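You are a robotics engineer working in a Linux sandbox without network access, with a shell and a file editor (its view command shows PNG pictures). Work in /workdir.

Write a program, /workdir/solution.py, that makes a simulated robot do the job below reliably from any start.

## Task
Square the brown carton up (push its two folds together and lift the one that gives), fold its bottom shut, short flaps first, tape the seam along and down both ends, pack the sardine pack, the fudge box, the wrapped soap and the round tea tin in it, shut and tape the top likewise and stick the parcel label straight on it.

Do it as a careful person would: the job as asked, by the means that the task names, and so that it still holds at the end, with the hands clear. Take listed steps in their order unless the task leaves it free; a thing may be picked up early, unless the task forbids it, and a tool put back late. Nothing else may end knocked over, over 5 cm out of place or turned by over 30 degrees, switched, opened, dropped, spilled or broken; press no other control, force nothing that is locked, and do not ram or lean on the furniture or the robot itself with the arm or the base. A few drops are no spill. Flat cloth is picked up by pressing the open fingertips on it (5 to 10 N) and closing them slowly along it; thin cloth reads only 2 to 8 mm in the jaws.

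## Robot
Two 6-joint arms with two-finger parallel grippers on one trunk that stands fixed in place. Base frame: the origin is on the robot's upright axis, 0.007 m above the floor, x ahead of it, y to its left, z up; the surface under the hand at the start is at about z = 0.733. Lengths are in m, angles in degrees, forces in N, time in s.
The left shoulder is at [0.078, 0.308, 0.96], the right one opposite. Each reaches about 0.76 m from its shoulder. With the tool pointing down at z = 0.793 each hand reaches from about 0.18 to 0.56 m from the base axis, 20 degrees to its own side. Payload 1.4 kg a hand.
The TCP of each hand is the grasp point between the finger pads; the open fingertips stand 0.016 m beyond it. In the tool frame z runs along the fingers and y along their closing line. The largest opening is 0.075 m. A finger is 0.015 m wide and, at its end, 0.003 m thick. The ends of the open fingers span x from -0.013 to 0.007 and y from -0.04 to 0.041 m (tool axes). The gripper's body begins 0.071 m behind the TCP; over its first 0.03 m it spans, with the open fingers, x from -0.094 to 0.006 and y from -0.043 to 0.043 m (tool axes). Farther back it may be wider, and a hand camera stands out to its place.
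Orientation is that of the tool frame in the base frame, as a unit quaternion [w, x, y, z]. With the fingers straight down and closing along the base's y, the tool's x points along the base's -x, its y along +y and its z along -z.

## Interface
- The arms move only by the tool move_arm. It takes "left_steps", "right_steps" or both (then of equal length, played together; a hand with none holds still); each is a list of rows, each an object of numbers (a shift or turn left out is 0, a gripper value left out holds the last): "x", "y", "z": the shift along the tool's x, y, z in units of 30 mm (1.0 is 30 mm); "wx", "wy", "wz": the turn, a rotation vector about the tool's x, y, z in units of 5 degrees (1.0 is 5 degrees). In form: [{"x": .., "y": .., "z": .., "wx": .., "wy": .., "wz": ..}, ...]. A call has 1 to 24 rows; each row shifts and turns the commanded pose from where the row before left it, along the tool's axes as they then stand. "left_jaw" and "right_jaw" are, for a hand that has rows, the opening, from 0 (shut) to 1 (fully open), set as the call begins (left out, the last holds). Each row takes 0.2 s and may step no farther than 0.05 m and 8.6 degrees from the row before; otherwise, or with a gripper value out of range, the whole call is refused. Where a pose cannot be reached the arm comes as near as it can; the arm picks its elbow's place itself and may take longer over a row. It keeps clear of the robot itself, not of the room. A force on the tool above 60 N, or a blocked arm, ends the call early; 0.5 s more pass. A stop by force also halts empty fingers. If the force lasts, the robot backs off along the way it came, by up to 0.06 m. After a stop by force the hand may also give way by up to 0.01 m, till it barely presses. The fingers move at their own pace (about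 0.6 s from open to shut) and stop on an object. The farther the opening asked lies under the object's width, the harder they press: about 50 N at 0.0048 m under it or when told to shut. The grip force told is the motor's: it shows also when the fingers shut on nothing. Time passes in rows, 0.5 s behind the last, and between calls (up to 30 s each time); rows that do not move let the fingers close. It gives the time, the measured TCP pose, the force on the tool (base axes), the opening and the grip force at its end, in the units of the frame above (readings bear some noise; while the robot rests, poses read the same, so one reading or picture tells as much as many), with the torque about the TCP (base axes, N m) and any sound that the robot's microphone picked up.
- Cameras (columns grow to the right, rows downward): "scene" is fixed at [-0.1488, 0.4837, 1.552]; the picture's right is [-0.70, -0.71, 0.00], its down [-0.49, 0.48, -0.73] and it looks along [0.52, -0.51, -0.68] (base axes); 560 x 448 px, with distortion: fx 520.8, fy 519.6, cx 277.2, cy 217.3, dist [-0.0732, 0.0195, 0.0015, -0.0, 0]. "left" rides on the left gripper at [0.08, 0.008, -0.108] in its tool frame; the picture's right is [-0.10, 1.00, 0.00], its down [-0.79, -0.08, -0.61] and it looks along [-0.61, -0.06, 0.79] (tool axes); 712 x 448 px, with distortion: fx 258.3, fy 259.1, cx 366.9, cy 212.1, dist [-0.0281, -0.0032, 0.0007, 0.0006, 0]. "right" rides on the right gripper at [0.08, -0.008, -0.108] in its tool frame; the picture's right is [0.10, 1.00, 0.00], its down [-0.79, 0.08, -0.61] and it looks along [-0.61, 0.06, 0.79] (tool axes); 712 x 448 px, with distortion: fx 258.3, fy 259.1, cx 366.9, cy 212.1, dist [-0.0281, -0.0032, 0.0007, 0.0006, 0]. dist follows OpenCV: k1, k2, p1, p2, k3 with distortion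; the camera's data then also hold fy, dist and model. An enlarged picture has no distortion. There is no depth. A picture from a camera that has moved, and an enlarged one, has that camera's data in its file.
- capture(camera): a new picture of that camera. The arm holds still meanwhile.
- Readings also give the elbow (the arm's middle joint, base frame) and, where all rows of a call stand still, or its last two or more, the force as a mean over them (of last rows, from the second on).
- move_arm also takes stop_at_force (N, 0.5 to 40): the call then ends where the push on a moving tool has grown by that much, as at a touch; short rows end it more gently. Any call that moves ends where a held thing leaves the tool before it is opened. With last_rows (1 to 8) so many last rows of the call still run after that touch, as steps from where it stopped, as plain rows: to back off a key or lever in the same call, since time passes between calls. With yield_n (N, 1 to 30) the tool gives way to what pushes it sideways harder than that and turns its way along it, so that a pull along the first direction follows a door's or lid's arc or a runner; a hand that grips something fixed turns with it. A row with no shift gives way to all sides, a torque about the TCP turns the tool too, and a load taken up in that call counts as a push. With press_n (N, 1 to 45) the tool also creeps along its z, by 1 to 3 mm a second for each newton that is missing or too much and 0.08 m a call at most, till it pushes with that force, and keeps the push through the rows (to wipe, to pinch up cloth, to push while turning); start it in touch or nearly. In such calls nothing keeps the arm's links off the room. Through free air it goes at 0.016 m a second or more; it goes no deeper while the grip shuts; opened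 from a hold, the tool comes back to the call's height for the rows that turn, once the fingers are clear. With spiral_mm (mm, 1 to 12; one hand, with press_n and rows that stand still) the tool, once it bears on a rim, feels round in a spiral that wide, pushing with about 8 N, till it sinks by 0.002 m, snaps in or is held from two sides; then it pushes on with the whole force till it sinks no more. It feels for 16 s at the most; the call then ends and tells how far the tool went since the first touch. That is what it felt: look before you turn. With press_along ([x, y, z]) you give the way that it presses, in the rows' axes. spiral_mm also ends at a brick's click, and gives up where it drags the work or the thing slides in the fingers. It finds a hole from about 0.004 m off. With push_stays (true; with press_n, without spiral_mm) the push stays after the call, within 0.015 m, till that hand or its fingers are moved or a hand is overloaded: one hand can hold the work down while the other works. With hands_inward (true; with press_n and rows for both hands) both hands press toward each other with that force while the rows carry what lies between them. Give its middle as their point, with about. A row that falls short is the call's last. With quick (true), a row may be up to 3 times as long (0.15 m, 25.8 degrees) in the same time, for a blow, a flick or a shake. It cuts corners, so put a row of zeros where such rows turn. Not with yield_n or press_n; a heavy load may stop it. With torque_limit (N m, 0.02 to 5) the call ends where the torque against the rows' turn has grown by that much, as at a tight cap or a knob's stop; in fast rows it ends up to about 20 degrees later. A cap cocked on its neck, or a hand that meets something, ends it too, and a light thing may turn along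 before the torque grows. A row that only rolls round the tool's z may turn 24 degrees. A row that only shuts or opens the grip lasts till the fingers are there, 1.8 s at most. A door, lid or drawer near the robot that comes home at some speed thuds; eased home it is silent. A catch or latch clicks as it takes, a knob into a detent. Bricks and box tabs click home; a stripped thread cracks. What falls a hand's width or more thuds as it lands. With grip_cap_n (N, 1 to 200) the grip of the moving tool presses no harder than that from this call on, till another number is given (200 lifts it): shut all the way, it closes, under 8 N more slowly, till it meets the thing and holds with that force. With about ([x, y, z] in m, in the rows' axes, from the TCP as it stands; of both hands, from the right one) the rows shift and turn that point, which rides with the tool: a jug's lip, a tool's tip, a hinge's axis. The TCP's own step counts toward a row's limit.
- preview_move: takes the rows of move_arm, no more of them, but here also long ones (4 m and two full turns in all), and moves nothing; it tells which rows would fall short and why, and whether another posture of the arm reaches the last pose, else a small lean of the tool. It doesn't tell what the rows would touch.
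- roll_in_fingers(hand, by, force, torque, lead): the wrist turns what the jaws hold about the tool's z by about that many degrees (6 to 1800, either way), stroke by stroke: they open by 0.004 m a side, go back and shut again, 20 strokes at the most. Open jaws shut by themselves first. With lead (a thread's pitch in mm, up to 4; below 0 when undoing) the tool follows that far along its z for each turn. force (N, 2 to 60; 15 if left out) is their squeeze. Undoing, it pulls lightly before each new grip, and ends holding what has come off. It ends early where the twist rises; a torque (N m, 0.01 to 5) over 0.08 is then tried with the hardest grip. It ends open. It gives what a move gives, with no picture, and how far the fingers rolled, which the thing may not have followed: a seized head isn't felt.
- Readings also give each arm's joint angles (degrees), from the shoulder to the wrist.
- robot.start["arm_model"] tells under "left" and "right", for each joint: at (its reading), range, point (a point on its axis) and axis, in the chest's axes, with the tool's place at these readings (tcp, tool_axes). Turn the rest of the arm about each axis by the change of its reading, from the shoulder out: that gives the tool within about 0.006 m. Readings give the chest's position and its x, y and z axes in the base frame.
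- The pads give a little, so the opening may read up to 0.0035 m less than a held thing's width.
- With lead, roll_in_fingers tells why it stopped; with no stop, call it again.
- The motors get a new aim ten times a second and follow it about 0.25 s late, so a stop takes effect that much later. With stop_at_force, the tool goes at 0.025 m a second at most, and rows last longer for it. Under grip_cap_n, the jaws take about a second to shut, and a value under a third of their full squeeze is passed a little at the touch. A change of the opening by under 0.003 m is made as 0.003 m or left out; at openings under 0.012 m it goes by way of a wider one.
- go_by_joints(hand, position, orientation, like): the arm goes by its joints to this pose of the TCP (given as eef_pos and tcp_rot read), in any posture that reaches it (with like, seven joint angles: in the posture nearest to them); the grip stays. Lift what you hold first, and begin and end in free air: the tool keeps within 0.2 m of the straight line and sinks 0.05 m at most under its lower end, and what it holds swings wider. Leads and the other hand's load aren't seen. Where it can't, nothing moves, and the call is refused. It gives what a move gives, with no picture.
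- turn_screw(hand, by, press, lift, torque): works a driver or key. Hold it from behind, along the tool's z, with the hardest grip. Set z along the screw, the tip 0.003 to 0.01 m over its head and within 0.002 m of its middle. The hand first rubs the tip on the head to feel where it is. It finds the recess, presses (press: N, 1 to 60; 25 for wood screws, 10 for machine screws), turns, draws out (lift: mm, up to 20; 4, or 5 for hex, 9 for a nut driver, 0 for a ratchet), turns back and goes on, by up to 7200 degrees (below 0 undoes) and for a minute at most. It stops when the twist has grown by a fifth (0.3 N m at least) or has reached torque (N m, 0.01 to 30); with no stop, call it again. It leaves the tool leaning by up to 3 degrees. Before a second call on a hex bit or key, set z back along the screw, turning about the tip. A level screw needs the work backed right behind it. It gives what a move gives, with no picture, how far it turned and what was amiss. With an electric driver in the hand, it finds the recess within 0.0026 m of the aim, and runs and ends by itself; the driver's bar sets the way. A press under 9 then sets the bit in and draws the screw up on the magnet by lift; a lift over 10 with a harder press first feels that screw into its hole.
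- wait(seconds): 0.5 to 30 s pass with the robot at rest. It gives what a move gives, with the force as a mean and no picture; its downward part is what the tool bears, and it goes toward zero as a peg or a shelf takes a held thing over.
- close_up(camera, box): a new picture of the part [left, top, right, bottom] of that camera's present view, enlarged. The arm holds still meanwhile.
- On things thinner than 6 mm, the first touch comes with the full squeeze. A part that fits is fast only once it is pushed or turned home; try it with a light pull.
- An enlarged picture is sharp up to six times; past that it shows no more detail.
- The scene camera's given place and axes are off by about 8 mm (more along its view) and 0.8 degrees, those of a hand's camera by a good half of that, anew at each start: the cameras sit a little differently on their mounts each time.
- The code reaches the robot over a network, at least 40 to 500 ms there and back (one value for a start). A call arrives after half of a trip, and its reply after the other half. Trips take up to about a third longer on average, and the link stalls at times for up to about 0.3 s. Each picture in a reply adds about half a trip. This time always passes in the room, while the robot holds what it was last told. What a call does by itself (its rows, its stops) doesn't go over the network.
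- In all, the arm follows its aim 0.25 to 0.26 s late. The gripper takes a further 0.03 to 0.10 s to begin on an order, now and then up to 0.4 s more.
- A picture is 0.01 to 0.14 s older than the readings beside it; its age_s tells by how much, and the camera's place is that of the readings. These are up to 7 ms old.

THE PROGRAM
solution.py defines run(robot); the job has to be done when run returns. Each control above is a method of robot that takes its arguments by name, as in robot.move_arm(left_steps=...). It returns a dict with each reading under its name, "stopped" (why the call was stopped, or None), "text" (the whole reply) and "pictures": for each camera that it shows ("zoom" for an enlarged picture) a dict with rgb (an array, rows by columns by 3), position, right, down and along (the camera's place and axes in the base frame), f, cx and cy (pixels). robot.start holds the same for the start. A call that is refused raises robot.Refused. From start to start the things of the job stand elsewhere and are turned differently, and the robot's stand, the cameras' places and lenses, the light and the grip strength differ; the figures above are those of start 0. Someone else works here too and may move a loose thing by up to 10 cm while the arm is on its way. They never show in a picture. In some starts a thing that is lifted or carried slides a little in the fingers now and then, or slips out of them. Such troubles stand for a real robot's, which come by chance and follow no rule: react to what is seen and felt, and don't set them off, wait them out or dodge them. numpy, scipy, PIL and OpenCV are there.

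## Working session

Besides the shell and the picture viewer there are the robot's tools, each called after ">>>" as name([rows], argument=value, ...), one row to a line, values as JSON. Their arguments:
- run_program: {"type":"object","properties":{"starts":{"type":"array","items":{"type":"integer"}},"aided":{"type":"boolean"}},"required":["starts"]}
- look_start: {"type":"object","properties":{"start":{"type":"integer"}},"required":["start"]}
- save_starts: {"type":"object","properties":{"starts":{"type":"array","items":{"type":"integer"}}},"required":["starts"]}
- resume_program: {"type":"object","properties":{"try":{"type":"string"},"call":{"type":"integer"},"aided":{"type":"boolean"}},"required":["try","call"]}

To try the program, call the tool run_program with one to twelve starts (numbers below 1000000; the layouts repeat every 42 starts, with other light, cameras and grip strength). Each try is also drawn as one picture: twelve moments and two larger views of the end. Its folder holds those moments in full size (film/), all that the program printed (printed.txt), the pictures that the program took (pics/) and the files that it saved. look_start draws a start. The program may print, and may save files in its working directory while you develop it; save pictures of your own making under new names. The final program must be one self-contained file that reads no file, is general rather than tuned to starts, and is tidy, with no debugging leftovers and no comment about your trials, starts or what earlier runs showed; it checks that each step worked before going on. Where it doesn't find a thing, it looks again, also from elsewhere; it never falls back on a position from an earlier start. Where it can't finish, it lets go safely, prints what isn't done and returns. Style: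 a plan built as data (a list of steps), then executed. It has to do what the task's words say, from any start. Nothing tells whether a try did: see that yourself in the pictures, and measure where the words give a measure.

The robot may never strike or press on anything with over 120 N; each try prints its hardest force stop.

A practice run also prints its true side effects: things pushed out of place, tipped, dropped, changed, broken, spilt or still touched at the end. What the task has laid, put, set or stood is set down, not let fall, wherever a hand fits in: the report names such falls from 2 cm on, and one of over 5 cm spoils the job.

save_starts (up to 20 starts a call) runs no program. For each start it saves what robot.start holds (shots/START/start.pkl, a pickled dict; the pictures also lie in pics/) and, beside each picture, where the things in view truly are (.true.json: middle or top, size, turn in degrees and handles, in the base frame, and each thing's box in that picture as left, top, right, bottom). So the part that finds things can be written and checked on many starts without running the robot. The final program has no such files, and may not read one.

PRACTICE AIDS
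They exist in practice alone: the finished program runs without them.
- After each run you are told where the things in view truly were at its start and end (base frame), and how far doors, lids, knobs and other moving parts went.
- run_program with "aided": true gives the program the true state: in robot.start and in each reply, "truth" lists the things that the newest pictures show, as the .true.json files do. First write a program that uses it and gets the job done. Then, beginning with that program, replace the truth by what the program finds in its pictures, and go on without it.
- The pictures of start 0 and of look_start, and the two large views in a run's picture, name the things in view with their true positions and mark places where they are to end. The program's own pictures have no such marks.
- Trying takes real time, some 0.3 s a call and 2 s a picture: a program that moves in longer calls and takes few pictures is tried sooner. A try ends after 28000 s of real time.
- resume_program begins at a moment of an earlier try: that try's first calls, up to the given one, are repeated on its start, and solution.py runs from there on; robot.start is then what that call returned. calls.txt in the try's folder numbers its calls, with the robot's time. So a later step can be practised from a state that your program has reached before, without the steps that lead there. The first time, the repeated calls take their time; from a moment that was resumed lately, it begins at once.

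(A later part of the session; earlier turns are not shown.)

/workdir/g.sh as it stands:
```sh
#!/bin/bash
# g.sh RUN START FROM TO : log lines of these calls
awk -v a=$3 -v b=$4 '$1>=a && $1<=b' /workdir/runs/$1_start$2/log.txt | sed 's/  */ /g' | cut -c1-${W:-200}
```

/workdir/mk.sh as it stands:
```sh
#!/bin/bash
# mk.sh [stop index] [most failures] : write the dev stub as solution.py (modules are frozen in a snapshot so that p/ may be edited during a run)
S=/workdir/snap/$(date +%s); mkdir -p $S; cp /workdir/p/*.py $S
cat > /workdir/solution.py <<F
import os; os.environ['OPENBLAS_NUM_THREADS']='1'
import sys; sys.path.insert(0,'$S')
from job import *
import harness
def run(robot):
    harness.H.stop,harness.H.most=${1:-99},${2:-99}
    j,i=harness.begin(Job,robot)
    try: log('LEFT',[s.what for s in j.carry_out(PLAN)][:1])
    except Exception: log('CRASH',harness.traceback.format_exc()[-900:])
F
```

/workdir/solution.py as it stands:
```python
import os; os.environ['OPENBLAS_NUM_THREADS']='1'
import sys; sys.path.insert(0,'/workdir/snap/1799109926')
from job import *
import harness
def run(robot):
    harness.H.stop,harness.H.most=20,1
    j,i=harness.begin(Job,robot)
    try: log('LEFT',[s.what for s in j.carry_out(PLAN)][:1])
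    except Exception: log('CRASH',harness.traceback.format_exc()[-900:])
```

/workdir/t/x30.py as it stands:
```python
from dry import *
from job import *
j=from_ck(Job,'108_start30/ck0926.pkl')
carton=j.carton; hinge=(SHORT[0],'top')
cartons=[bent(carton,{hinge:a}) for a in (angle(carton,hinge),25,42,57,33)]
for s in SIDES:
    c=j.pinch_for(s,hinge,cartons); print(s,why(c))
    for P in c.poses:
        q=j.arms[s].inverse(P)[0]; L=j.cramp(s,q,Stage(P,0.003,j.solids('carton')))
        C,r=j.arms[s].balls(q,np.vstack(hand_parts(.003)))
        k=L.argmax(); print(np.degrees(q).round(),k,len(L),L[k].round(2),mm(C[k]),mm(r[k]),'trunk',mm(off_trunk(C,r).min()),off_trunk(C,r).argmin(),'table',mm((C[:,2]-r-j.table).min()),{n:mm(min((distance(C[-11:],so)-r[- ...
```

```bash
cd /workdir; rm t/x30.py; grep -n "FAIL\|LEFT" runs/108_start23/log.txt | cut -c1-250; n=$(grep "did not get down" runs/108_start23/log.txt | head -1 | cut -d' ' -f1); W=230 ./g.sh 108 23 $((n-25)) $((n+40)); cat p/packer.py; cat p/mover.py
```

```text
28:95 FAILED open_up a fingertip met something above the table (open_up:365 break_open:224 seat_tips:205 feel_table:109)
69:222 FAILED open_up the jaws missed the flap (open_up:367 stand:351 pinch:306)
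257:721 FAILED tape the tape did not stick all along (tape:141)
337:863 FAILED tape the tape did not stick all along (tape:141)
492:1203 FAILED pack the fudge box did not get down to its place (pack:91 put:149)
720:1884 LEFT ()
1181 gripped fudge box 50 50 4.3
1182 HEARD (crack)
1182 lifted 43 16.5
1185 held fudge box 0.764 131 [12 -2 20] [-0 0 -0] (ERR [4 -1 3])
1191 held fudge box 0.728 83 [1 -1 2] [0 -1 -0] (ERR [3 -1 2])
1194 seen carton 0.80/0.80 385 [410 -201 51] yaw 118 roll 0 pitch 0 c 89 top [1 -0 -1 2] bot [90 90 90 90] ERR [-1 -0 1] -0.6 [-1 0 -0 -1 0 0 -0 0 -0]
1194 put fudge box ((right 3.77 margin 19 lack [0 0 1] q [20 11 -2 66 27 -99])) [420 -124 779]
1198 down 178 [1 1 -1] [1 -0 1]
1199 down 146 [2 1 -2] [1 -0 1]
1200 down 113 [2 1 -1] [1 -0 1]
1201 down 81 [1 1 -3] [1 -0 1]
1202 down 48 [1 -1 -14] [4 2 -7]
1203 FAILED pack the fudge box did not get down to its place (pack:91 put:149)
1206 at failure TRUE [411 -201 50] yaw 119 roll 0 pitch 0 c 89 top [-1 0 -0 1] bot [90 90 90 90]
1218 seen carton 0.82/0.82 433 [411 -202 52] yaw 118 roll 0 pitch 0 c 88 top [-0 -0 -2 1] bot [90 90 90 90] ERR [-0 -1 2] -1.1 [-1 1 -0 -2 -0 0 -0 0 -0]
1224 held fudge box 0.734 102 [0 1 -2] [-0 0 -0] (ERR [0 -3 2])
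1224 put fudge box ((r 0)) [425 -450 763]
1228 down 16 [2 -1 1] [0 -1 0]
1229 down 0 [5 -0 -1] [1 -0 -3]
1236 seen carton 0.84/0.84 479 [411 -201 51] yaw 118 roll 0 pitch 0 c 88 top [-1 1 -2 0] bot [90 90 90 90] ERR [0 0 1] -0.9 [-1 -0 0 -2 -1 0 -0 0 -0]
1238 seen fudge box 0.00/0.01 48 [423 -314 25] 58 ERR [2 129 9] 13.4 [-0.03]
1238 seen sardine pack 0.50/0.52 74 [459 -219 21] 119 ERR [-0 1 3] 0.4 [-0.02]
from taper import *

# ---------------------------------------------------------------- packing

# How high the floor inside the carton lies. Where the goods go, in their order: how far towards an end, and how far away from the robot.
FLOOR, BERTHS = 0.0075, ((0.057, 0.044), (0.057, 0.046), (0.052, -0.016), (0.022, -0.016))

# The tint that the card gives to the light in there.
LIGHT_INSIDE = np.float32([0.08, 0.13])


class Packer(Taper):
    """Lays the goods side by side in the carton."""

    def watch_packed(self, free=SIDES):
        """Look at the carton. What is packed has gone with it."""
        carton = self.watch(free=free)
        self.things.update({name: thing._replace(pose=carton.pose @ thing.pose) for name, thing in self.packed.items()})
        return carton

    def look_inside(self, name):
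        """Look down into the carton: note where the packed goods lie by now, and the named one if it shows there."""
        floor = ground(self.carton.pose, self.table + FLOOR)
        poses = viewpoints("right", floor[:3, 3], (0.36, 0.4), (80, 88))
        self.go("right", self.choose("right", [Stage(poses, OPEN, self.solids(), other=self.joints("left"))], stay=0.3).poses[0], OPEN)
        views, area = self.look(["right"]), np.repeat(floor[:2, 3], 2) + [-0.12, 0.12, -0.12, 0.12]
        views[0].tones[..., :2] -= LIGHT_INSIDE
        for good in {*self.packed, name}:
            ways = [way._replace(form=self.things[good].form) for way in stances(good, self.table + FLOOR)]
            seen = search(good, views, ways, area, shape("carton", self.carton), lift=0.003, form=[0.02])
            peek("seen", self, good, views, seen)  #D
            if seen.score > SEEN and (np.abs(apply(inv(floor), seen.thing.pose[:3, 3])[:2]) < [LENGTH / 2, WIDTH / 2]).all():
                self.note_packed(good, seen.thing)

    def note_packed(self, name, thing):
        self.things[name], self.packed[name] = thing, thing._replace(pose=inv(self.carton.pose) @ thing.pose)

    def packing(self, name, half):
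        """The errand of laying a good with these half sizes at the next berth, or else where there is room, or else on another good."""
        along, across = BERTHS[len(self.packed)]
        floor = ground(self.carton.pose, self.table + FLOOR) @ turn(Z, 180 * (self.carton.pose[0, 1] < 0))
        others = moved(inv(floor), [shape(other, self.things[other])[0] for other in self.packed])
        spots = grid(np.linspace(-0.063, 0.063, 19), (-0.023, -0.017, -0.011, 0.01, 0.028, 0.039, 0.045), [0])
        spots = np.vstack([spots] + [other.pose[:3, 3] * [1, 1, 2] for other in others])
        costs = np.minimum(((np.abs(spots[:, 0]) - along) / 0.016) ** 2 + ((spots[:, 1] - across) / 0.007) ** 2, 2.5) + 2 * (spots[:, 2] > 0)
        rim = corners([Solid(pose(0.01 * Z), half * [1, 1, 0], None, GOODS[name][2])])
        reach = spots[:, None] + np.vstack([rim, rim * [0.5, 1, 1] * (half[0] > 0.03), rim * [1, 0, 1], grid([0], (-1, 0, 1), [1]) * [0, half[1] + 0.004, 0.01]])
        for other in others:
            costs += (spots[:, 2] == 0) * 4 * np.maximum(0, 1 - distance(reach, other).min(1) / 0.007) ** 2
        lean = 8 + 270 * spots[:, 1]
        goals = floor @ pose(spots + np.outer(half[2] + half[1] * np.radians(lean), Z), rot(X, lean))[costs < costs.min() + 2]
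        fence = [Solid(plate.pose @ pose(0.03 * Y), plate.half + 0.03 * Y) for hinge, plate in carton_plates(self.carton).items() if "bottom" not in hinge]
        fence += [other._replace(half=other.half - 0.011) for other in moved(floor, others)]
        return Errand(name, *grips_on(half), np.r_[goals, goals @ turn(Z, 180)], np.tile(costs[costs < costs.min() + 2] - costs.min(), 2), HEIGHT + FLAP + 0.025, fence)

    def bring_near(self, name):
        """Set a good where the right hand can take it. If other goods fill that part of the table, one of them is moved first."""
        thing = self.things[name]
        offers = [(costs[0] + 6 * (other != name), spots[0], other) for other in GOODS if other not in self.packed
                  for spots, costs in [self.free_spots(name, thing, (), 5, other)]]
        spot, other = cheapest(offers)[1:]
        log("   offers", [(o[2], o[0]) for o in offers])  #D
        if other != name:
            self.shift_aside(other, [Solid(spot, level_frames(name, thing)[1])])
        self.shift_aside(name, handy=5)

    def pack(self, attempt, name):
        """Lay a good in the carton. One that is out of the right hand's reach is first brought nearer."""
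        self.watch_packed()
        if attempt:
            self.look_inside(name)
        if name in self.packed:
            return self.forget_packed()
        self.review()
        if attempt:
            self.things[name] = self.hunt(name)
        errand = self.packing(name, level_frames(name, self.things[name])[1])
        cost = self.pick_plan("right", errand)[0]
        log("   pack", name, cost)  #D
        if cost > FAIR:
            self.bring_near(name)
        self.take(errand, ["right"])
        half = level_frames(name, self.load["right"].thing._replace(pose=self.load["right"].grip @ self.load["right"].thing.pose))[1]
        for _ in range(3):
            carton, choice = self.carton, self.put_plan("right", self.packing(name, half))
            self.make_way(choice)
            self.come_to([choice], [None])
            self.check_held("right")
            if gap(self.watch_packed(free=()).pose, carton.pose)[0] < 0.01:
                break
        self.put("right", self.packing(name, half))
        self.note_packed(name, self.things[name])
        self.look_inside(name)
        self.forget_packed()

    def forget_packed(self):
        self.things = {name: thing for name, thing in self.things.items() if name not in self.packed}
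from handler import *

# ---------------------------------------------------------------- picking and placing the goods

SQUEEZE = {"sardine pack": 12, "fudge box": 8.4, "wrapped soap": 11, "tea tin": 13, "tape gun": 200}

# Where the jaws take the gun's handle, in the gun's frame.
GUN_HOLD = pose([-0.186, 0.031, 0])

# A thing to be moved: the grips that will do and the level frames where it may end, each with their costs;
# the height to come down from; and the solids that hem the hand in there, which has to be put up with.
Errand = namedtuple("Errand", "name grips prefer goals costs rise fence", defaults=(None, None, 0.06, []))


def level_frames(name, thing):
    """Frames where a thing is held, with z up and y along a way in which the jaws may close on it; and its half sizes in them."""
    if name == "tape gun":
        return (thing.pose @ GUN_HOLD)[None], np.array([0.06, 0.011, 0.029])
    solid = shape(name, thing)[0]
    up = int(np.abs(solid.pose[2, :3]).argmax())
    across, along = sorted(set(range(3)) - {up}, key=lambda k: solid.half[k])
    yaws = np.arange(0, 360, 20) if solid.sides > 4 and up == 2 else heading(solid.pose[:3, along]) + np.array([0, 180])
    return pose(solid.pose[:3, 3], rot(Z, yaws)), solid.half[[along, across, up]]


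def grips_on(half):
    """Tool poses in the level frame of a thing with these half sizes, and what each costs."""
    tilt, off = grid(range(-48, 49, 6), (0, -0.25, 0.25) if half[0] > 0.03 else [0]).T
    turns = rot(Y, 180 + tilt)
    height = np.maximum(half[2] - 0.022, 0.005 - half[2] + 0.008 * np.abs(turns[:, 2]).sum(1))
    return tip_at(np.outer(off * half[0], X) + np.outer(height, Z) + 0.008 * turns[:, :, 2], turns), (tilt / 45) ** 2 + np.abs(off)


class Mover(Handler):
    """Moves the goods from place to place."""

    def close_look(self, side, name):
        """Find a thing afresh in a hand's camera and the scene's. Gives whether it lies about where it was."""
        thing = self.things[name]
        views = self.look((side, "scene"), corners(shape(name, thing)).mean(0) + 0.15 * grid((-1, 1), (-1, 1), [0]))
        seen = self.find_near(name, views)
        peek("seen", self, name, views, seen)  #D
        if seen.score < SEEN:
            self.things[name] = self.hunt(name)
            return False
        slip = offset(views[0].eye, seen.fit.eyes[0])
        near = apply(views[0].eye @ inv(nudge(0.6 * slip)) @ inv(views[0].eye), seen.thing.pose[:3, 3])
        self.things[name] = seen.thing._replace(pose=pose(np.r_[near[:2], seen.thing.pose[2, 3]], seen.thing.pose[:3, :3]))
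        return astray(name, thing, seen.thing) < 0.012

    def pick_plan(self, side, errand):
        """The best way for a hand to take a thing so that it can also put it at one of the goals, if there are any.

        The hand may lean to the side, but not for a frail thing, which would be wedged and crushed."""
        name, grips, prefer = errand[:3]
        frames, half = level_frames(name, self.things[name])
        if errand.goals is not None:
            pairs = (errand.goals @ grips[:, None]).reshape(-1, 4, 4)
            placing = self.rate(side, self.put_stages(errand, pairs, 2 * half[1]), np.add.outer(prefer, errand.costs).ravel(), 0, 3)
            prefer = np.minimum(placing.reshape(len(grips), -1).min(1), 99) - bool(errand.fence) * min(placing.min(), DOABLE)
        lean, twist = grid((0, -9, 9) if SQUEEZE[name] > 10 else [0], (0, -8, 8) if name == "tape gun" else [0]).T
        leans = pose(np.outer(0.0006 * np.abs(lean), Z), rot(Z, twist) @ rot(X, lean))
        poses = ((frames @ leans[:, None]).reshape(-1, 4, 4) @ grips[:, None]).reshape(-1, 4, 4)
        prefer = np.add.outer(prefer, np.repeat(np.abs(lean) / 6 + np.abs(twist) / 10, len(frames))).ravel()
        opening = min(OPEN, 2 * half[1] + 0.024)
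        choice = self.choose(side, [Stage(pose(0.045 * Z) @ poses @ pose(-0.025 * Z), opening, self.solids()), Stage(poses, opening, self.solids(name))], prefer)
        return choice.cost, choice, grips[choice.index // (len(leans) * len(frames))], frames[choice.index % len(frames)], opening

    def put_stages(self, errand, poses, width):
        return [Stage(pose(up * Z) @ poses, width + 0.008, errand.fence or self.solids(errand.name)) for up in (errand.rise, errand.rise / 2, 0)]

    def push_free(self, name):
        """Push a good that the jaws cannot get round to where there is more room. Gives whether that could be done."""
        solids, ways = shape(name, self.things[name]), rot(Z, np.arange(0, 360, 20)) @ X

        def plan(n):
            line = [*solids[0].pose[:2, 3], self.table + 0.013] - np.outer(np.arange(0, 0.09, 0.002), ways[n])
            behind = tip_at(line[(distance(line, solids[0]) > 0.014).argmax()], ANY_TURN)
            stages = [Stage(pose(0.02 * Z) @ behind @ pose(-0.03 * Z), 0, self.solids()), Stage(behind, 0, self.solids()),
                      Stage(pose(0.064 * ways[n]) @ behind, 0, self.solids(name))]
            choice = cheapest(self.choose(side, stages, 1 + ANY_TURN[:, 2, 2]) for side in SIDES)
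            return choice.cost, choice

        choice = cheapest_of(self.crowding(pose(0.05 * ways), solids, self.solids(name), 0.055, 0.03), plan, 8)[1]
        log("   push", name, why(choice), mm(choice.poses[2][:3, 3] - choice.poses[1][:3, 3]))  #D
        if choice.cost > 1.5 * FAIR:
            return False
        self.make_way(choice)
        self.come_to([choice])
        self.creep({choice.side: choice.poses[1]}, 0.004, 2, 4, speed=0.04)
        self.move({choice.side: choice.poses[2]}, GENTLY)
        self.move({choice.side: self.drawn_back(choice.side, choice.poses[2], 0.07)}, 0.06)
        self.close_look(choice.side, name)
        return True

    def seize(self, side, name, goal, width, squeeze):
        """Lower the open jaws round a thing, and close them on it."""
        self.creep({side: pose(0.034 * (Z - goal[2, 1] * goal[:3, 1])) @ goal}, 0.002, 2, speed=0.08)
        self.creep({side: goal}, 0.003, 3, 4, speed=0.035)
        if np.linalg.norm(self.lag(side) / [0.016, 0.016, 0.008 if name in GOODS else 0.012]) > 1:
            log("   lag", mm(self.lag(side)), self.effort(side).round(), mm(self.point(side) - self.table * Z))  #D
            raise Failed(f"the fingers met something on their way to the {name}")
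        if abs(self.grip(side, 0, squeeze) - width) > 0.011:
            raise Failed(f"the jaws missed the {name}")
        log("   gripped", name, mm(self.opening(side)), mm(width), self.reply[side + "_gripper_force"])  #D

    def take(self, errand, sides=SIDES):
        """Pick a thing up with the hand that is best for the errand. Gives that hand."""
        name = errand.name
        for left in range(5)[::-1]:
            cost, choice, grip, frame, opening = cheapest(self.pick_plan(side, errand) for side in sides)
            log("   pick", name, why(choice))  #D
            if cost > 1.5 * FAIR and sides == SIDES and left > 2 and self.push_free(name):
                continue
            side = choice.side
            self.make_way(choice)
            self.come_to([choice], [opening])
            if self.close_look(side, name):
                break
        else:
            raise Failed(f"the {name} does not stay where it was seen")
        frames, half = level_frames(name, self.things[name])
        found = frames[gap(frames, frame)[1].argmin()]
        goal = found @ inv(frame) @ choice.poses[1]
        self.seize(side, name, goal, 2 * half[1], SQUEEZE[name])
        self.hold(side, name, self.things[name]._replace(pose=inv(found @ grip) @ self.things[name].pose), grip)
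        self.move({side: self.drawn_back(side, goal, 0.07)}, 0.06)
        log("   lifted", mm(self.opening(side)), self.reply[side + "_gripper_force"])  #D
        self.check_held(side)
        return side

    def put_plan(self, side, errand):
        return self.choose(side, self.put_stages(errand, errand.goals @ self.load[side].grip, self.opening(side)), errand.costs)

    def put(self, side, errand):
        """Set what the hand holds down at the best of the errand's goals."""
        choice, width = self.put_plan(side, errand), self.opening(side)
        log("   put", errand.name, why(choice), mm(errand.goals[choice.index][:3, 3]))  #D
        self.make_way(choice)
        self.come_to([choice], [None])
        for up in (*np.linspace(errand.rise, 0.016, int(errand.rise / 0.035) + 1)[1:], 0):
            if up:
                self.creep({side: pose(up * Z) @ choice.poses[2]}, 0.003, 2, 4, {side: Z}, speed=0.06)
            else:
                self.move({side: choice.poses[2]}, GENTLY, push={side: -2.5 * Z})
            log("     down", mm(up), mm(self.lag(side)), self.effort(side).round())  #D
            if self.lag(side)[2] < (-0.008 if up else -0.015) - 0.0015 * self.load[side].weight or self.opening(side) < 0.012:
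                self.move({side: choice.poses[0]}, 0.08)
                raise Failed(f"the {errand.name} did not get down to its place")
        self.release(side, width + 0.011)
        self.creep({side: choice.poses[1::-1]}, 0.012, 3, 6, speed=0.08, grip_cap_n=200)

    def free_spots(self, name, thing, keep_off=(), handy=1.0, but=None):
        """Level frames for a thing on the table, the best first, and what each costs for lack of room and for being unhandy for the right arm."""
        half = level_frames(name, thing)[1]
        x, y, yaw = grid(np.arange(0.2, 0.6, 0.025), np.arange(-0.6, 0.45, 0.025), range(0, 180, 45)).T
        spots = pose(np.c_[x, y, np.full(len(x), self.table + half[2])], rot(Z, yaw))
        left, right = (np.hypot(x - SHOULDER[side][0], y - SHOULDER[side][1]) for side in SIDES)
        own = left if thing.pose[1, 3] > -0.1 else right
        cost = self.crowding(spots, [Solid(pose(), half)], self.solids(name, but) + list(keep_off), 0.055, 0.01) + 2 * np.hypot(x - thing.pose[0, 3], y - thing.pose[1, 3])
        cost += handy * np.clip((right - 0.42) / 0.04, 0, 1.5) ** 2 + (np.maximum(0, np.abs(own - 0.34) - 0.1) / 0.03) ** 2 + (np.maximum(0, 0.28 - x) / 0.03) ** 2
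        best = np.argsort(cost)[:200]
        spots = np.array([spots[best], spots[best] @ turn(Z, 180)])
        taking = self.rate("right", [Stage(spots @ pose((0.025 - half[2]) * Z, rot(Y, 162)), OPEN, self.solids(name, but, *["carton"] * lying(self.carton)))], stay=0)
        cost = cost[best] + handy * np.minimum(taking.reshape(2, -1).min(0) / FAIR, 1)
        best = np.argsort(cost)[:30]
        return np.concatenate(spots[:, best]), np.tile(cost[best], 2)

    def setting_down(self, name, thing, keep_off=(), handy=1.0):
        """The errand of setting a good on a free spot."""
        spots, costs = self.free_spots(name, thing, keep_off, handy)
        return Errand(name, *grips_on(level_frames(name, thing)[1]), spots, costs - costs[0])

    def shift_aside(self, name, keep_off=(), handy=1.0):
        errand = self.setting_down(name, self.things[name], keep_off, handy)
        if keep_off and gap(errand.goals[0], self.things[name].pose)[0] < 0.012:
            return
        side = self.take(errand)
        self.put(side, errand)
        self.close_look(side, name)
        self.step_back()

    def make_room(self, zone, *keep_off):
        """Move the goods that reach into a solid out of it."""
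        for name in GOODS:
            balls = balls_round(shape(name, self.things[name]), pose())
            if (distance(balls[:, :3], zone) < balls[:, 3]).any():
                self.shift_aside(name, [solid._replace(half=np.subtract(solid.half, 0.02)) for solid in (zone, *keep_off)])
```

```bash
cd /workdir; ./mk.sh 99 9; df -h . | tail -1; find runs -type f | wc -l; du -sh runs
```

```text
/dev/vda        252G  9.4G   72G  12% /
21553
7.8G	runs
```

>>> run_program(starts=[31,32,33,34,35,36,37,38,39,40,41,24], aided=true)

```text
start 31: the program ran to its end; ended at 1929 s after 1287 calls; force stops 0; side effects: none; picture: runs/127_start31/film.png
truly, at the start (base frame, m): brown carton middle [0.356, -0.159, 0.743], turned -94.0 degrees; sardine pack middle [0.328, 0.238, 0.754], turned -105.0 degrees; brown carton inside top [0.311, -0.156, 0.83], turned -94.0 degrees; fudge box middle [0.273, 0.076, 0.76], turned 132.0 degrees; wrapped soap middle [0.404, 0.054, 0.755], turned 60.0 degrees; round tea tin middle [0.499, 0.024, 0.762], turned 49.0 degrees; parcel label middle [0.52, 0.142, 0.817], turned -91.0 degrees; brown carton left bottom flap middle [0.268, -0.118, 0.75], turned to 0.0 degrees (shut 90.0, open 0.0); brown carton left wall middle [0.358, -0.124, 0.75], turned to 2.0 degrees (shut 90.0, open 0.0); brown carton front bottom flap middle [0.262, -0.153, 0.743], turned to 0.0 degrees (shut 90.0, open 0.0); brown carton left top flap middle [0.448, -0.129, 0.75], turned to 0.0 degrees (shut 90.0, open 0.0); brown carton front top flap middle [0.449, -0.164, 0.743], turned to 0.0 degrees (shut 90.0, open 0.0); brown carton back bottom flap middle [0.252, -0.322, 0.753], turned to 0.0 degrees (shut 90.0, open 0.0);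 brown carton back wall middle [0.345, -0.328, 0.753], turned to 178.0 degrees (shut 90.0, open 0.0); brown carton right bottom flap middle [0.253, -0.358, 0.746], turned to -0.0 degrees (shut 90.0, open 0.0); brown carton right wall middle [0.343, -0.363, 0.746], turned to 2.0 degrees (shut 90.0, open 0.0)
truly, at the end (base frame, m): brown carton middle [0.474, -0.143, 0.794], turned -50.0 degrees; parcel label middle [0.407, -0.199, 0.846], turned -140.0 degrees; brown carton back wall middle [0.341, -0.254, 0.794], turned to 90.1 degrees (shut 90.0, open 0.0); brown carton back top flap middle [0.374, -0.227, 0.844], turned to 90.1 degrees (shut 90.0, open 0.0); brown carton right top flap middle [0.458, -0.259, 0.841], turned to 89.9 degrees (shut 90.0, open 0.0); brown carton left top flap middle [0.357, -0.138, 0.841], turned to 89.9 degrees (shut 90.0, open 0.0); brown carton left wall middle [0.329, -0.105, 0.794], turned to 89.9 degrees (shut 90.0, open 0.0); brown carton back bottom flap middle [0.374, -0.227, 0.743], turned to 90.0 degrees (shut 90.0, open 0.0); blue tape gun middle [0.425, -0.544, 0.77], turned 16.0 degrees; brown carton right wall middle [0.486, -0.292, 0.794], turned to 89.9 degrees (shut 90.0, open 0.0); brown carton front top flap middle [0.441, -0.17, 0.844], turned to 90.2 degrees (shut 90.0, open 0.0); label feeder middle [0.546, 0.141, 0.779], turned -91.0 degrees
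truly, parts that move: brown carton left bottom flap turns from 90 (shut) to 0 (open) degrees: 0 at the start, -0.7 to 138.3 on the way, 89.7 at the end; brown carton left wall turns from 90 (shut) to 0 (open) degrees: 2 at the start, 2 to 135 on the way, 89.9 at the end; brown carton front bottom flap turns from 90 (shut) to 0 (open) degrees: 0 at the start, -0.2 to 90.3 on the way, 90 at the end; brown carton left top flap turns from 90 (shut) to 0 (open) degrees: 0 at the start, 0 to 117.3 on the way, 89.9 at the end; brown carton front top flap turns from 90 (shut) to 0 (open) degrees: 0 at the start, -1.6 to 90.3 on the way, 90.2 at the end; brown carton back bottom flap turns from 90 (shut) to 0 (open) degrees: 0 at the start, -18.4 to 90.3 on the way, 90 at the end; brown carton back wall turns from 90 (shut) to 0 (open) degrees: 178 at the start, 45 to 178 on the way, 90.1 at the end; brown carton right bottom flap turns from 90 (shut) to 0 (open) degrees: -0 at the start, -1.6 to 130.3 on the way, 89.7 at the end

start 32: the program ran to its end; ended at 2085 s after 1484 calls; force stops 0; side effects: none; picture: runs/127_start32/film.png
truly, at the start (base frame, m): brown carton middle [0.437, -0.087, 0.742], turned -64.0 degrees; sardine pack middle [0.354, 0.382, 0.753], turned -172.0 degrees; brown carton inside top [0.396, -0.107, 0.829], turned -64.0 degrees; fudge box middle [0.357, 0.172, 0.758], turned 83.0 degrees; wrapped soap middle [0.444, 0.322, 0.755], turned -172.0 degrees; round tea tin middle [0.449, 0.174, 0.759], turned 78.0 degrees; parcel label middle [0.556, 0.163, 0.815], turned -99.0 degrees; brown carton left bottom flap middle [0.34, -0.095, 0.749], turned to 0.0 degrees (shut 90.0, open 0.0); brown carton front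 bottom flap middle [0.352, -0.128, 0.742], turned to 0.0 degrees (shut 90.0, open 0.0); brown carton left wall middle [0.422, -0.056, 0.749], turned to 2.0 degrees (shut 90.0, open 0.0); brown carton back bottom flap middle [0.425, -0.281, 0.752], turned to 0.0 degrees (shut 90.0, open 0.0); brown carton left top flap middle [0.503, -0.017, 0.749], turned to 0.0 degrees (shut 90.0, open 0.0); brown carton back wall middle [0.51, -0.241, 0.752], turned to 178.0 degrees (shut 90.0, open 0.0); brown carton front top flap middle [0.521, -0.047, 0.742], turned to 0.0 degrees (shut 90.0, open 0.0); brown carton back top flap middle [0.595, -0.2, 0.752], turned to 0.0 degrees (shut 90.0, open 0.0); label feeder middle [0.582, 0.159, 0.778], turned -99.0 degrees
truly, at the end (base frame, m): brown carton middle [0.5, -0.136, 0.793], turned -49.0 degrees; parcel label middle [0.438, -0.2, 0.845], turned -139.0 degrees; brown carton back top flap middle [0.401, -0.221, 0.843], turned to 90.2 degrees (shut 90.0, open 0.0); brown carton back wall middle [0.368, -0.249, 0.793], turned to 90.2 degrees (shut 90.0, open 0.0); brown carton left wall middle [0.355, -0.1, 0.793], turned to 89.8 degrees (shut 90.0, open 0.0); brown carton right top flap middle [0.485, -0.252, 0.839], turned to 89.9 degrees (shut 90.0, open 0.0); brown carton left top flap middle [0.383, -0.133, 0.839], turned to 89.9 degrees (shut 90.0, open 0.0); brown carton right wall middle [0.514, -0.285, 0.793], turned to 89.8 degrees (shut 90.0, open 0.0); brown carton front top flap middle [0.467, -0.164, 0.843], turned to 90.2 degrees (shut 90.0, open 0.0); label feeder middle [0.582, 0.159, 0.778], turned -99.0 degrees; blue tape gun middle [0.654, -0.494, 0.769], turned 2.0 degrees
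truly, parts that move: brown carton left bottom flap turns from 90 (shut) to 0 (open) degrees: 0 at the start, -3.5 to 135.1 on the way, 89.7 at the end; brown carton front bottom flap turns from 90 (shut) to 0 (open) degrees: 0 at the start, -0.6 to 90.3 on the way, 90 at the end; brown carton left wall turns from 90 (shut) to 0 (open) degrees: 2 at the start, 2 to 135 on the way, 89.8 at the end; brown carton back bottom flap turns from 90 (shut) to 0 (open) degrees: 0 at the start, -8.5 to 90.3 on the way, 90 at the end; brown carton left top flap turns from 90 (shut) to 0 (open) degrees: 0 at the start, -0.3 to 130.9 on the way, 89.9 at the end; brown carton back wall turns from 90 (shut) to 0 (open) degrees: 178 at the start, 45 to 178 on the way, 90.2 at the end; brown carton front top flap turns from 90 (shut) to 0 (open) degrees: 0 at the start, -2.5 to 90.3 on the way, 90.2 at the end; brown carton back top flap turns from 90 (shut) to 0 (open) degrees: 0 at the start, -0.4 to 90.3 on the way, 90.2 at the end

start 33: the program ran to its end; ended at 2400 s after 1506 calls; force stops 0; side effects: none; picture: runs/127_start33/film.png
truly, at the start (base frame, m): brown carton middle [0.464, -0.326, 0.737], turned -82.0 degrees; sardine pack middle [0.342, 0.17, 0.749], turned 75.0 degrees; brown carton inside top [0.42, -0.332, 0.824], turned -82.0 degrees; fudge box middle [0.335, -0.073, 0.754], turned -28.0 degrees; wrapped soap middle [0.459, 0.112, 0.749], turned -116.0 degrees; round tea tin middle [0.522, -0.128, 0.754], turned 52.0 degrees; parcel label middle [0.613, -0.001, 0.81], turned -88.0 degrees; brown carton left bottom flap middle [0.37, -0.304, 0.744], turned to 0.0 degrees (shut 90.0, open 0.0); brown carton front bottom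 flap middle [0.371, -0.339, 0.737], turned to 0.0 degrees (shut 90.0, open 0.0); brown carton left wall middle [0.459, -0.291, 0.744], turned to 2.0 degrees (shut 90.0, open 0.0); brown carton back bottom flap middle [0.395, -0.507, 0.747], turned to 0.0 degrees (shut 90.0, open 0.0); brown carton left top flap middle [0.548, -0.279, 0.744], turned to 0.0 degrees (shut 90.0, open 0.0); brown carton front top flap middle [0.557, -0.313, 0.737], turned to 0.0 degrees (shut 90.0, open 0.0); brown carton back wall middle [0.487, -0.494, 0.747], turned to 178.0 degrees (shut 90.0, open 0.0); brown carton right bottom flap middle [0.403, -0.542, 0.74], turned to -0.0 degrees (shut 90.0, open 0.0); brown carton right wall middle [0.492, -0.529, 0.74], turned to 2.0 degrees (shut 90.0, open 0.0)
truly, at the end (base frame, m): brown carton middle [0.536, -0.223, 0.788], turned -57.0 degrees; parcel label middle [0.46, -0.272, 0.84], turned -149.0 degrees; brown carton back top flap middle [0.427, -0.295, 0.838], turned to 90.0 degrees (shut 90.0, open 0.0); brown carton back wall middle [0.39, -0.318, 0.788], turned to 90.5 degrees (shut 90.0, open 0.0); brown carton right top flap middle [0.505, -0.337, 0.835], turned to 89.8 degrees (shut 90.0, open 0.0); brown carton left top flap middle [0.421, -0.204, 0.835], turned to 89.8 degrees (shut 90.0, open 0.0); brown carton left wall middle [0.397, -0.168, 0.788], turned to 89.5 degrees (shut 90.0, open 0.0); brown carton back bottom flap middle [0.427, -0.295, 0.737], turned to 90.0 degrees (shut 90.0, open 0.0); brown carton front top flap middle [0.5, -0.247, 0.838], turned to 90.0 degrees (shut 90.0, open 0.0); brown carton right wall middle [0.529, -0.373, 0.788], turned to 89.5 degrees (shut 90.0, open 0.0); label feeder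 middle [0.639, 0.0, 0.773], turned -88.0 degrees; blue tape gun middle [0.513, -0.7, 0.764], turned 12.0 degrees
truly, parts that move: brown carton left bottom flap turns from 90 (shut) to 0 (open) degrees: 0 at the start, -2.6 to 136.4 on the way, 89.7 at the end; brown carton front bottom flap turns from 90 (shut) to 0 (open) degrees: 0 at the start, -1.8 to 90.3 on the way, 90 at the end; brown carton left wall turns from 90 (shut) to 0 (open) degrees: 2 at the start, 2 to 135 on the way, 89.5 at the end; brown carton back bottom flap turns from 90 (shut) to 0 (open) degrees: 0 at the start, -6.7 to 90.3 on the way, 90 at the end; brown carton left top flap turns from 90 (shut) to 0 (open) degrees: 0 at the start, -1.5 to 114.7 on the way, 89.8 at the end; brown carton front top flap turns from 90 (shut) to 0 (open) degrees: 0 at the start, -2.1 to 90.3 on the way, 90 at the end; brown carton back wall turns from 90 (shut) to 0 (open) degrees: 178 at the start, 45 to 178 on the way, 90.5 at the end; brown carton right bottom flap turns from 90 (shut) to 0 (open) degrees: -0 at the start, -0 to 126.9 on the way, 89.7 at the end
Could not take the label: the carton is not where it was put.

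start 34: the program ran to its end; ended at 1942 s after 1432 calls; force stops 0; side effects: none; picture: runs/127_start34/film.png
truly, at the start (base frame, m): brown carton middle [0.386, -0.246, 0.735], turned -85.0 degrees; sardine pack middle [0.399, 0.148, 0.746], turned 164.0 degrees; brown carton inside top [0.341, -0.251, 0.821], turned -85.0 degrees; fudge box middle [0.328, -0.046, 0.752], turned -28.0 degrees; wrapped soap middle [0.546, -0.05, 0.747], turned -95.0 degrees; round tea tin middle [0.452, -0.055, 0.751], turned -116.0 degrees; parcel label middle [0.633, -0.065, 0.808], turned -112.0 degrees; brown carton front bottom flap middle [0.292, -0.255, 0.735], turned to 0.0 degrees (shut 90.0, open 0.0); brown carton left wall middle [0.382, -0.211, 0.742], turned to 2.0 degrees (shut 90.0, open 0.0); brown carton left bottom flap middle [0.293, -0.22, 0.742], turned to 0.0 degrees (shut 90.0, open 0.0); brown carton back wall middle [0.402, -0.416, 0.744], turned to 178.0 degrees (shut 90.0, open 0.0); brown carton back bottom flap middle [0.308, -0.424, 0.744], turned to 0.0 degrees (shut 90.0, open 0.0); brown carton front top flap middle [0.479, -0.237, 0.735], turned to 0.0 degrees (shut 90.0, open 0.0); brown carton left top flap middle [0.472, -0.203, 0.742], turned to 0.0 degrees (shut 90.0, open 0.0); brown carton back top flap middle [0.495, -0.407, 0.744], turned to 0.0 degrees (shut 90.0, open 0.0); blue tape gun middle [0.373, -0.647, 0.762], turned 16.0 degrees
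truly, at the end (base frame, m): brown carton middle [0.475, -0.144, 0.785], turned -50.0 degrees; parcel label middle [0.411, -0.214, 0.838], turned -140.0 degrees; brown carton back top flap middle [0.376, -0.229, 0.836], turned to 90.2 degrees (shut 90.0, open 0.0); brown carton back wall middle [0.343, -0.256, 0.785], turned to 90.2 degrees (shut 90.0, open 0.0); brown carton right top flap middle [0.46, -0.26, 0.832], turned to 89.9 degrees (shut 90.0, open 0.0); brown carton left top flap middle [0.358, -0.14, 0.832], turned to 89.9 degrees (shut 90.0, open 0.0); brown carton left wall middle [0.33, -0.107, 0.785], turned to 89.8 degrees (shut 90.0, open 0.0); brown carton right wall middle [0.488, -0.293, 0.785], turned to 89.8 degrees (shut 90.0, open 0.0); brown carton front top flap middle [0.442, -0.172, 0.836], turned to 90.2 degrees (shut 90.0, open 0.0); blue tape gun middle [0.37, -0.648, 0.762], turned 18.0 degrees; brown carton front bottom flap middle [0.442, -0.172, 0.735], turned to 90.0 degrees (shut 90.0, open 0.0)
truly, parts that move: brown carton front bottom flap turns from 90 (shut) to 0 (open) degrees: 0 at the start, -0.9 to 90.3 on the way, 90 at the end; brown carton left wall turns from 90 (shut) to 0 (open) degrees: 2 at the start, 2 to 135 on the way, 89.8 at the end; brown carton left bottom flap turns from 90 (shut) to 0 (open) degrees: 0 at the start, -3.7 to 137.1 on the way, 89.7 at the end; brown carton back wall turns from 90 (shut) to 0 (open) degrees: 178 at the start, 45 to 178 on the way, 90.2 at the end; brown carton back bottom flap turns from 90 (shut) to 0 (open) degrees: 0 at the start, -10 to 90.3 on the way, 90 at the end; brown carton front top flap turns from 90 (shut) to 0 (open) degrees: 0 at the start, -4.3 to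 90.3 on the way, 90.2 at the end; brown carton left top flap turns from 90 (shut) to 0 (open) degrees: 0 at the start, 0 to 121.9 on the way, 89.9 at the end; brown carton back top flap turns from 90 (shut) to 0 (open) degrees: 0 at the start, -0.2 to 90.3 on the way, 90.2 at the end
Could not fold the short bottom flaps: the right arm cannot go that way.

start 35: the program ran to its end; ended at 2601 s after 1773 calls; force stops 0; side effects: none; picture: runs/127_start35/film.png
truly, at the start (base frame, m): brown carton middle [0.473, -0.244, 0.752], turned -99.0 degrees; sardine pack middle [0.438, 0.149, 0.763], turned -29.0 degrees; brown carton inside top [0.429, -0.238, 0.838], turned -99.0 degrees; fudge box middle [0.612, 0.124, 0.767], turned -19.0 degrees; wrapped soap middle [0.528, -0.022, 0.764], turned -83.0 degrees; round tea tin middle [0.437, -0.005, 0.768], turned -5.0 degrees; parcel label middle [0.636, -0.006, 0.825], turned -99.0 degrees; brown carton left bottom flap middle [0.389, -0.196, 0.758], turned to 0.0 degrees (shut 90.0, open 0.0); brown carton front bottom flap middle [0.38, -0.23, 0.752], turned to 0.0 degrees (shut 90.0, open 0.0); brown carton back bottom flap middle [0.355, -0.398, 0.761], turned to 0.0 degrees (shut 90.0, open 0.0); brown carton left wall middle [0.478, -0.21, 0.758], turned to 2.0 degrees (shut 90.0, open 0.0); brown carton back wall middle [0.447, -0.412, 0.761], turned to 178.0 degrees (shut 90.0, open 0.0); brown carton left top flap middle [0.567, -0.223, 0.758], turned to 0.0 degrees (shut 90.0, open 0.0); brown carton front top flap middle [0.566, -0.259, 0.752], turned to 0.0 degrees (shut 90.0, open 0.0); brown carton back top flap middle [0.54, -0.427, 0.761], turned to 0.0 degrees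 (shut 90.0, open 0.0)
truly, at the end (base frame, m): brown carton middle [0.529, -0.162, 0.802], turned -52.0 degrees; parcel label middle [0.466, -0.226, 0.855], turned -142.0 degrees; brown carton back top flap middle [0.429, -0.246, 0.853], turned to 90.2 degrees (shut 90.0, open 0.0); brown carton back wall middle [0.395, -0.272, 0.802], turned to 92.1 degrees (shut 90.0, open 0.0); brown carton right top flap middle [0.509, -0.28, 0.849], turned to 89.9 degrees (shut 90.0, open 0.0); brown carton left wall middle [0.388, -0.12, 0.802], turned to 87.9 degrees (shut 90.0, open 0.0); brown carton left top flap middle [0.415, -0.154, 0.849], turned to 89.9 degrees (shut 90.0, open 0.0); brown carton right wall middle [0.536, -0.313, 0.802], turned to 87.9 degrees (shut 90.0, open 0.0); brown carton front top flap middle [0.495, -0.188, 0.853], turned to 90.2 degrees (shut 90.0, open 0.0); brown carton left bottom flap middle [0.415, -0.154, 0.755], turned to 89.7 degrees (shut 90.0, open 0.0); blue tape gun middle [0.419, -0.692, 0.779], turned 13.0 degrees; label feeder middle [0.661, -0.01, 0.787], turned -99.0 degrees
truly, parts that move: brown carton left bottom flap turns from 90 (shut) to 0 (open) degrees: 0 at the start, -2 to 138.3 on the way, 89.7 at the end; brown carton front bottom flap turns from 90 (shut) to 0 (open) degrees: 0 at the start, -9.6 to 90.3 on the way, 90 at the end; brown carton back bottom flap turns from 90 (shut) to 0 (open) degrees: 0 at the start, -8.2 to 90.3 on the way, 90 at the end; brown carton left wall turns from 90 (shut) to 0 (open) degrees: 2 at the start, 2 to 135 on the way, 87.9 at the end; brown carton back wall turns from 90 (shut) to 0 (open) degrees: 178 at the start, 45 to 178 on the way, 92.1 at the end; brown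 carton left top flap turns from 90 (shut) to 0 (open) degrees: 0 at the start, -1.5 to 120.1 on the way, 89.9 at the end; brown carton front top flap turns from 90 (shut) to 0 (open) degrees: 0 at the start, -0.1 to 90.3 on the way, 90.2 at the end; brown carton back top flap turns from 90 (shut) to 0 (open) degrees: 0 at the start, -10.4 to 90.3 on the way, 90.2 at the end
Could not fold the long bottom flaps: the right arm cannot go that way.
Could not tape the bottom: the tape did not stick all along.
Could not tape the bottom: the tape did not stick all along.
Could not pack the fudge box: the fingers met something on their way to the fudge box.

start 36: the program ran to its end; ended at 989 s after 563 calls; force stops 0; side effects: none; picture: runs/127_start36/film.png
truly, at the start (base frame, m): brown carton middle [0.463, -0.101, 0.745], turned -67.0 degrees; sardine pack middle [0.35, 0.305, 0.756], turned 52.0 degrees; brown carton inside top [0.422, -0.118, 0.832], turned -67.0 degrees; fudge box middle [0.472, 0.352, 0.76], turned 176.0 degrees; wrapped soap middle [0.475, 0.152, 0.757], turned 65.0 degrees; round tea tin middle [0.341, 0.137, 0.763], turned 114.0 degrees; parcel label middle [0.566, 0.201, 0.819], turned -88.0 degrees; brown carton left bottom flap middle [0.366, -0.103, 0.752], turned to 0.0 degrees (shut 90.0, open 0.0); brown carton front bottom flap middle [0.377, -0.137, 0.745], turned to 0.0 degrees (shut 90.0, open 0.0); brown carton left wall middle [0.449, -0.068, 0.752], turned to 2.0 degrees (shut 90.0, open 0.0); brown carton back bottom flap middle [0.443, -0.294, 0.755], turned to 0.0 degrees (shut 90.0, open 0.0); brown carton left top flap middle [0.532, -0.033, 0.752], turned to 0.0 degrees (shut 90.0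, open 0.0); brown carton front top flap middle [0.549, -0.064, 0.745], turned to 0.0 degrees (shut 90.0, open 0.0); brown carton back wall middle [0.529, -0.257, 0.755], turned to 178.0 degrees (shut 90.0, open 0.0); brown carton back top flap middle [0.616, -0.22, 0.755], turned to 0.0 degrees (shut 90.0, open 0.0)
truly, at the end (base frame, m): brown carton middle [0.378, -0.306, 0.88], turned -64.0 degrees; sardine pack middle [0.35, 0.305, 0.756], turned 52.0 degrees; brown carton inside top [0.456, -0.269, 0.924], turned -64.0 degrees; fudge box middle [0.472, 0.352, 0.76], turned 176.0 degrees; wrapped soap middle [0.475, 0.152, 0.757], turned 65.0 degrees; round tea tin middle [0.341, 0.137, 0.763], turned 114.0 degrees; parcel label middle [0.566, 0.201, 0.819], turned -88.0 degrees; brown carton front bottom flap middle [0.379, -0.306, 0.974], turned to 1.4 degrees (shut 90.0, open 0.0); brown carton right bottom flap middle [0.491, -0.34, 0.935], turned to 79.2 degrees (shut 90.0, open 0.0); brown carton right wall middle [0.509, -0.378, 0.88], turned to 90.0 degrees (shut 90.0, open 0.0); brown carton left bottom flap middle [0.422, -0.197, 0.932], turned to 82.8 degrees (shut 90.0, open 0.0); brown carton front top flap middle [0.379, -0.306, 0.786], turned to 0.7 degrees (shut 90.0, open 0.0); brown carton left wall middle [0.404, -0.159, 0.88], turned to 90.0 degrees (shut 90.0, open 0.0); brown carton back bottom flap middle [0.536, -0.23, 0.974], turned to -2.5 degrees (shut 90.0, open 0.0); brown carton right top flap middle [0.509, -0.378, 0.79], turned to -0.1 degrees (shut 90.0, open 0.0); brown carton back wall middle [0.535, -0.231, 0.88], turned to 90.0 degrees (shut 90.0, open 0.0)
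truly, parts that move: brown carton left bottom flap turns from 90 (shut) to 0 (open) degrees: 0 at the start, -4 to 137.9 on the way, 82.8 at the end; brown carton front bottom flap turns from 90 (shut) to 0 (open) degrees: 0 at the start, 0 to 2.8 on the way, 1.4 at the end; brown carton left wall turns from 90 (shut) to 0 (open) degrees: 2 at the start, 2 to 135 on the way, 90 at the end; brown carton back bottom flap turns from 90 (shut) to 0 (open) degrees: 0 at the start, -16 to 0 on the way, -2.5 at the end; brown carton left top flap turns from 90 (shut) to 0 (open) degrees: 0 at the start, 0 to 0.2 on the way, 0.2 at the end; brown carton front top flap turns from 90 (shut) to 0 (open) degrees: 0 at the start, 0 to 1.5 on the way, 0.7 at the end; brown carton back wall turns from 90 (shut) to 0 (open) degrees: 178 at the start, 45 to 178 on the way, 90 at the end; brown carton back top flap turns from 90 (shut) to 0 (open) degrees: 0 at the start, 0 to 1.3 on the way, 1.2 at the end
Could not fold the short bottom flaps: the right arm cannot go that way.
Could not fold the long bottom flaps: the right hand lacks reach or room.
Could not fold the long bottom flaps: the right hand lacks reach or room.
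Could not fold the long bottom flaps: the right hand lacks reach or room.
Could not fold the long bottom flaps: the right hand lacks reach or room.
Could not fold the long bottom flaps: the right hand lacks reach or room.
Could not fold the long bottom flaps: the right hand lacks reach or room.

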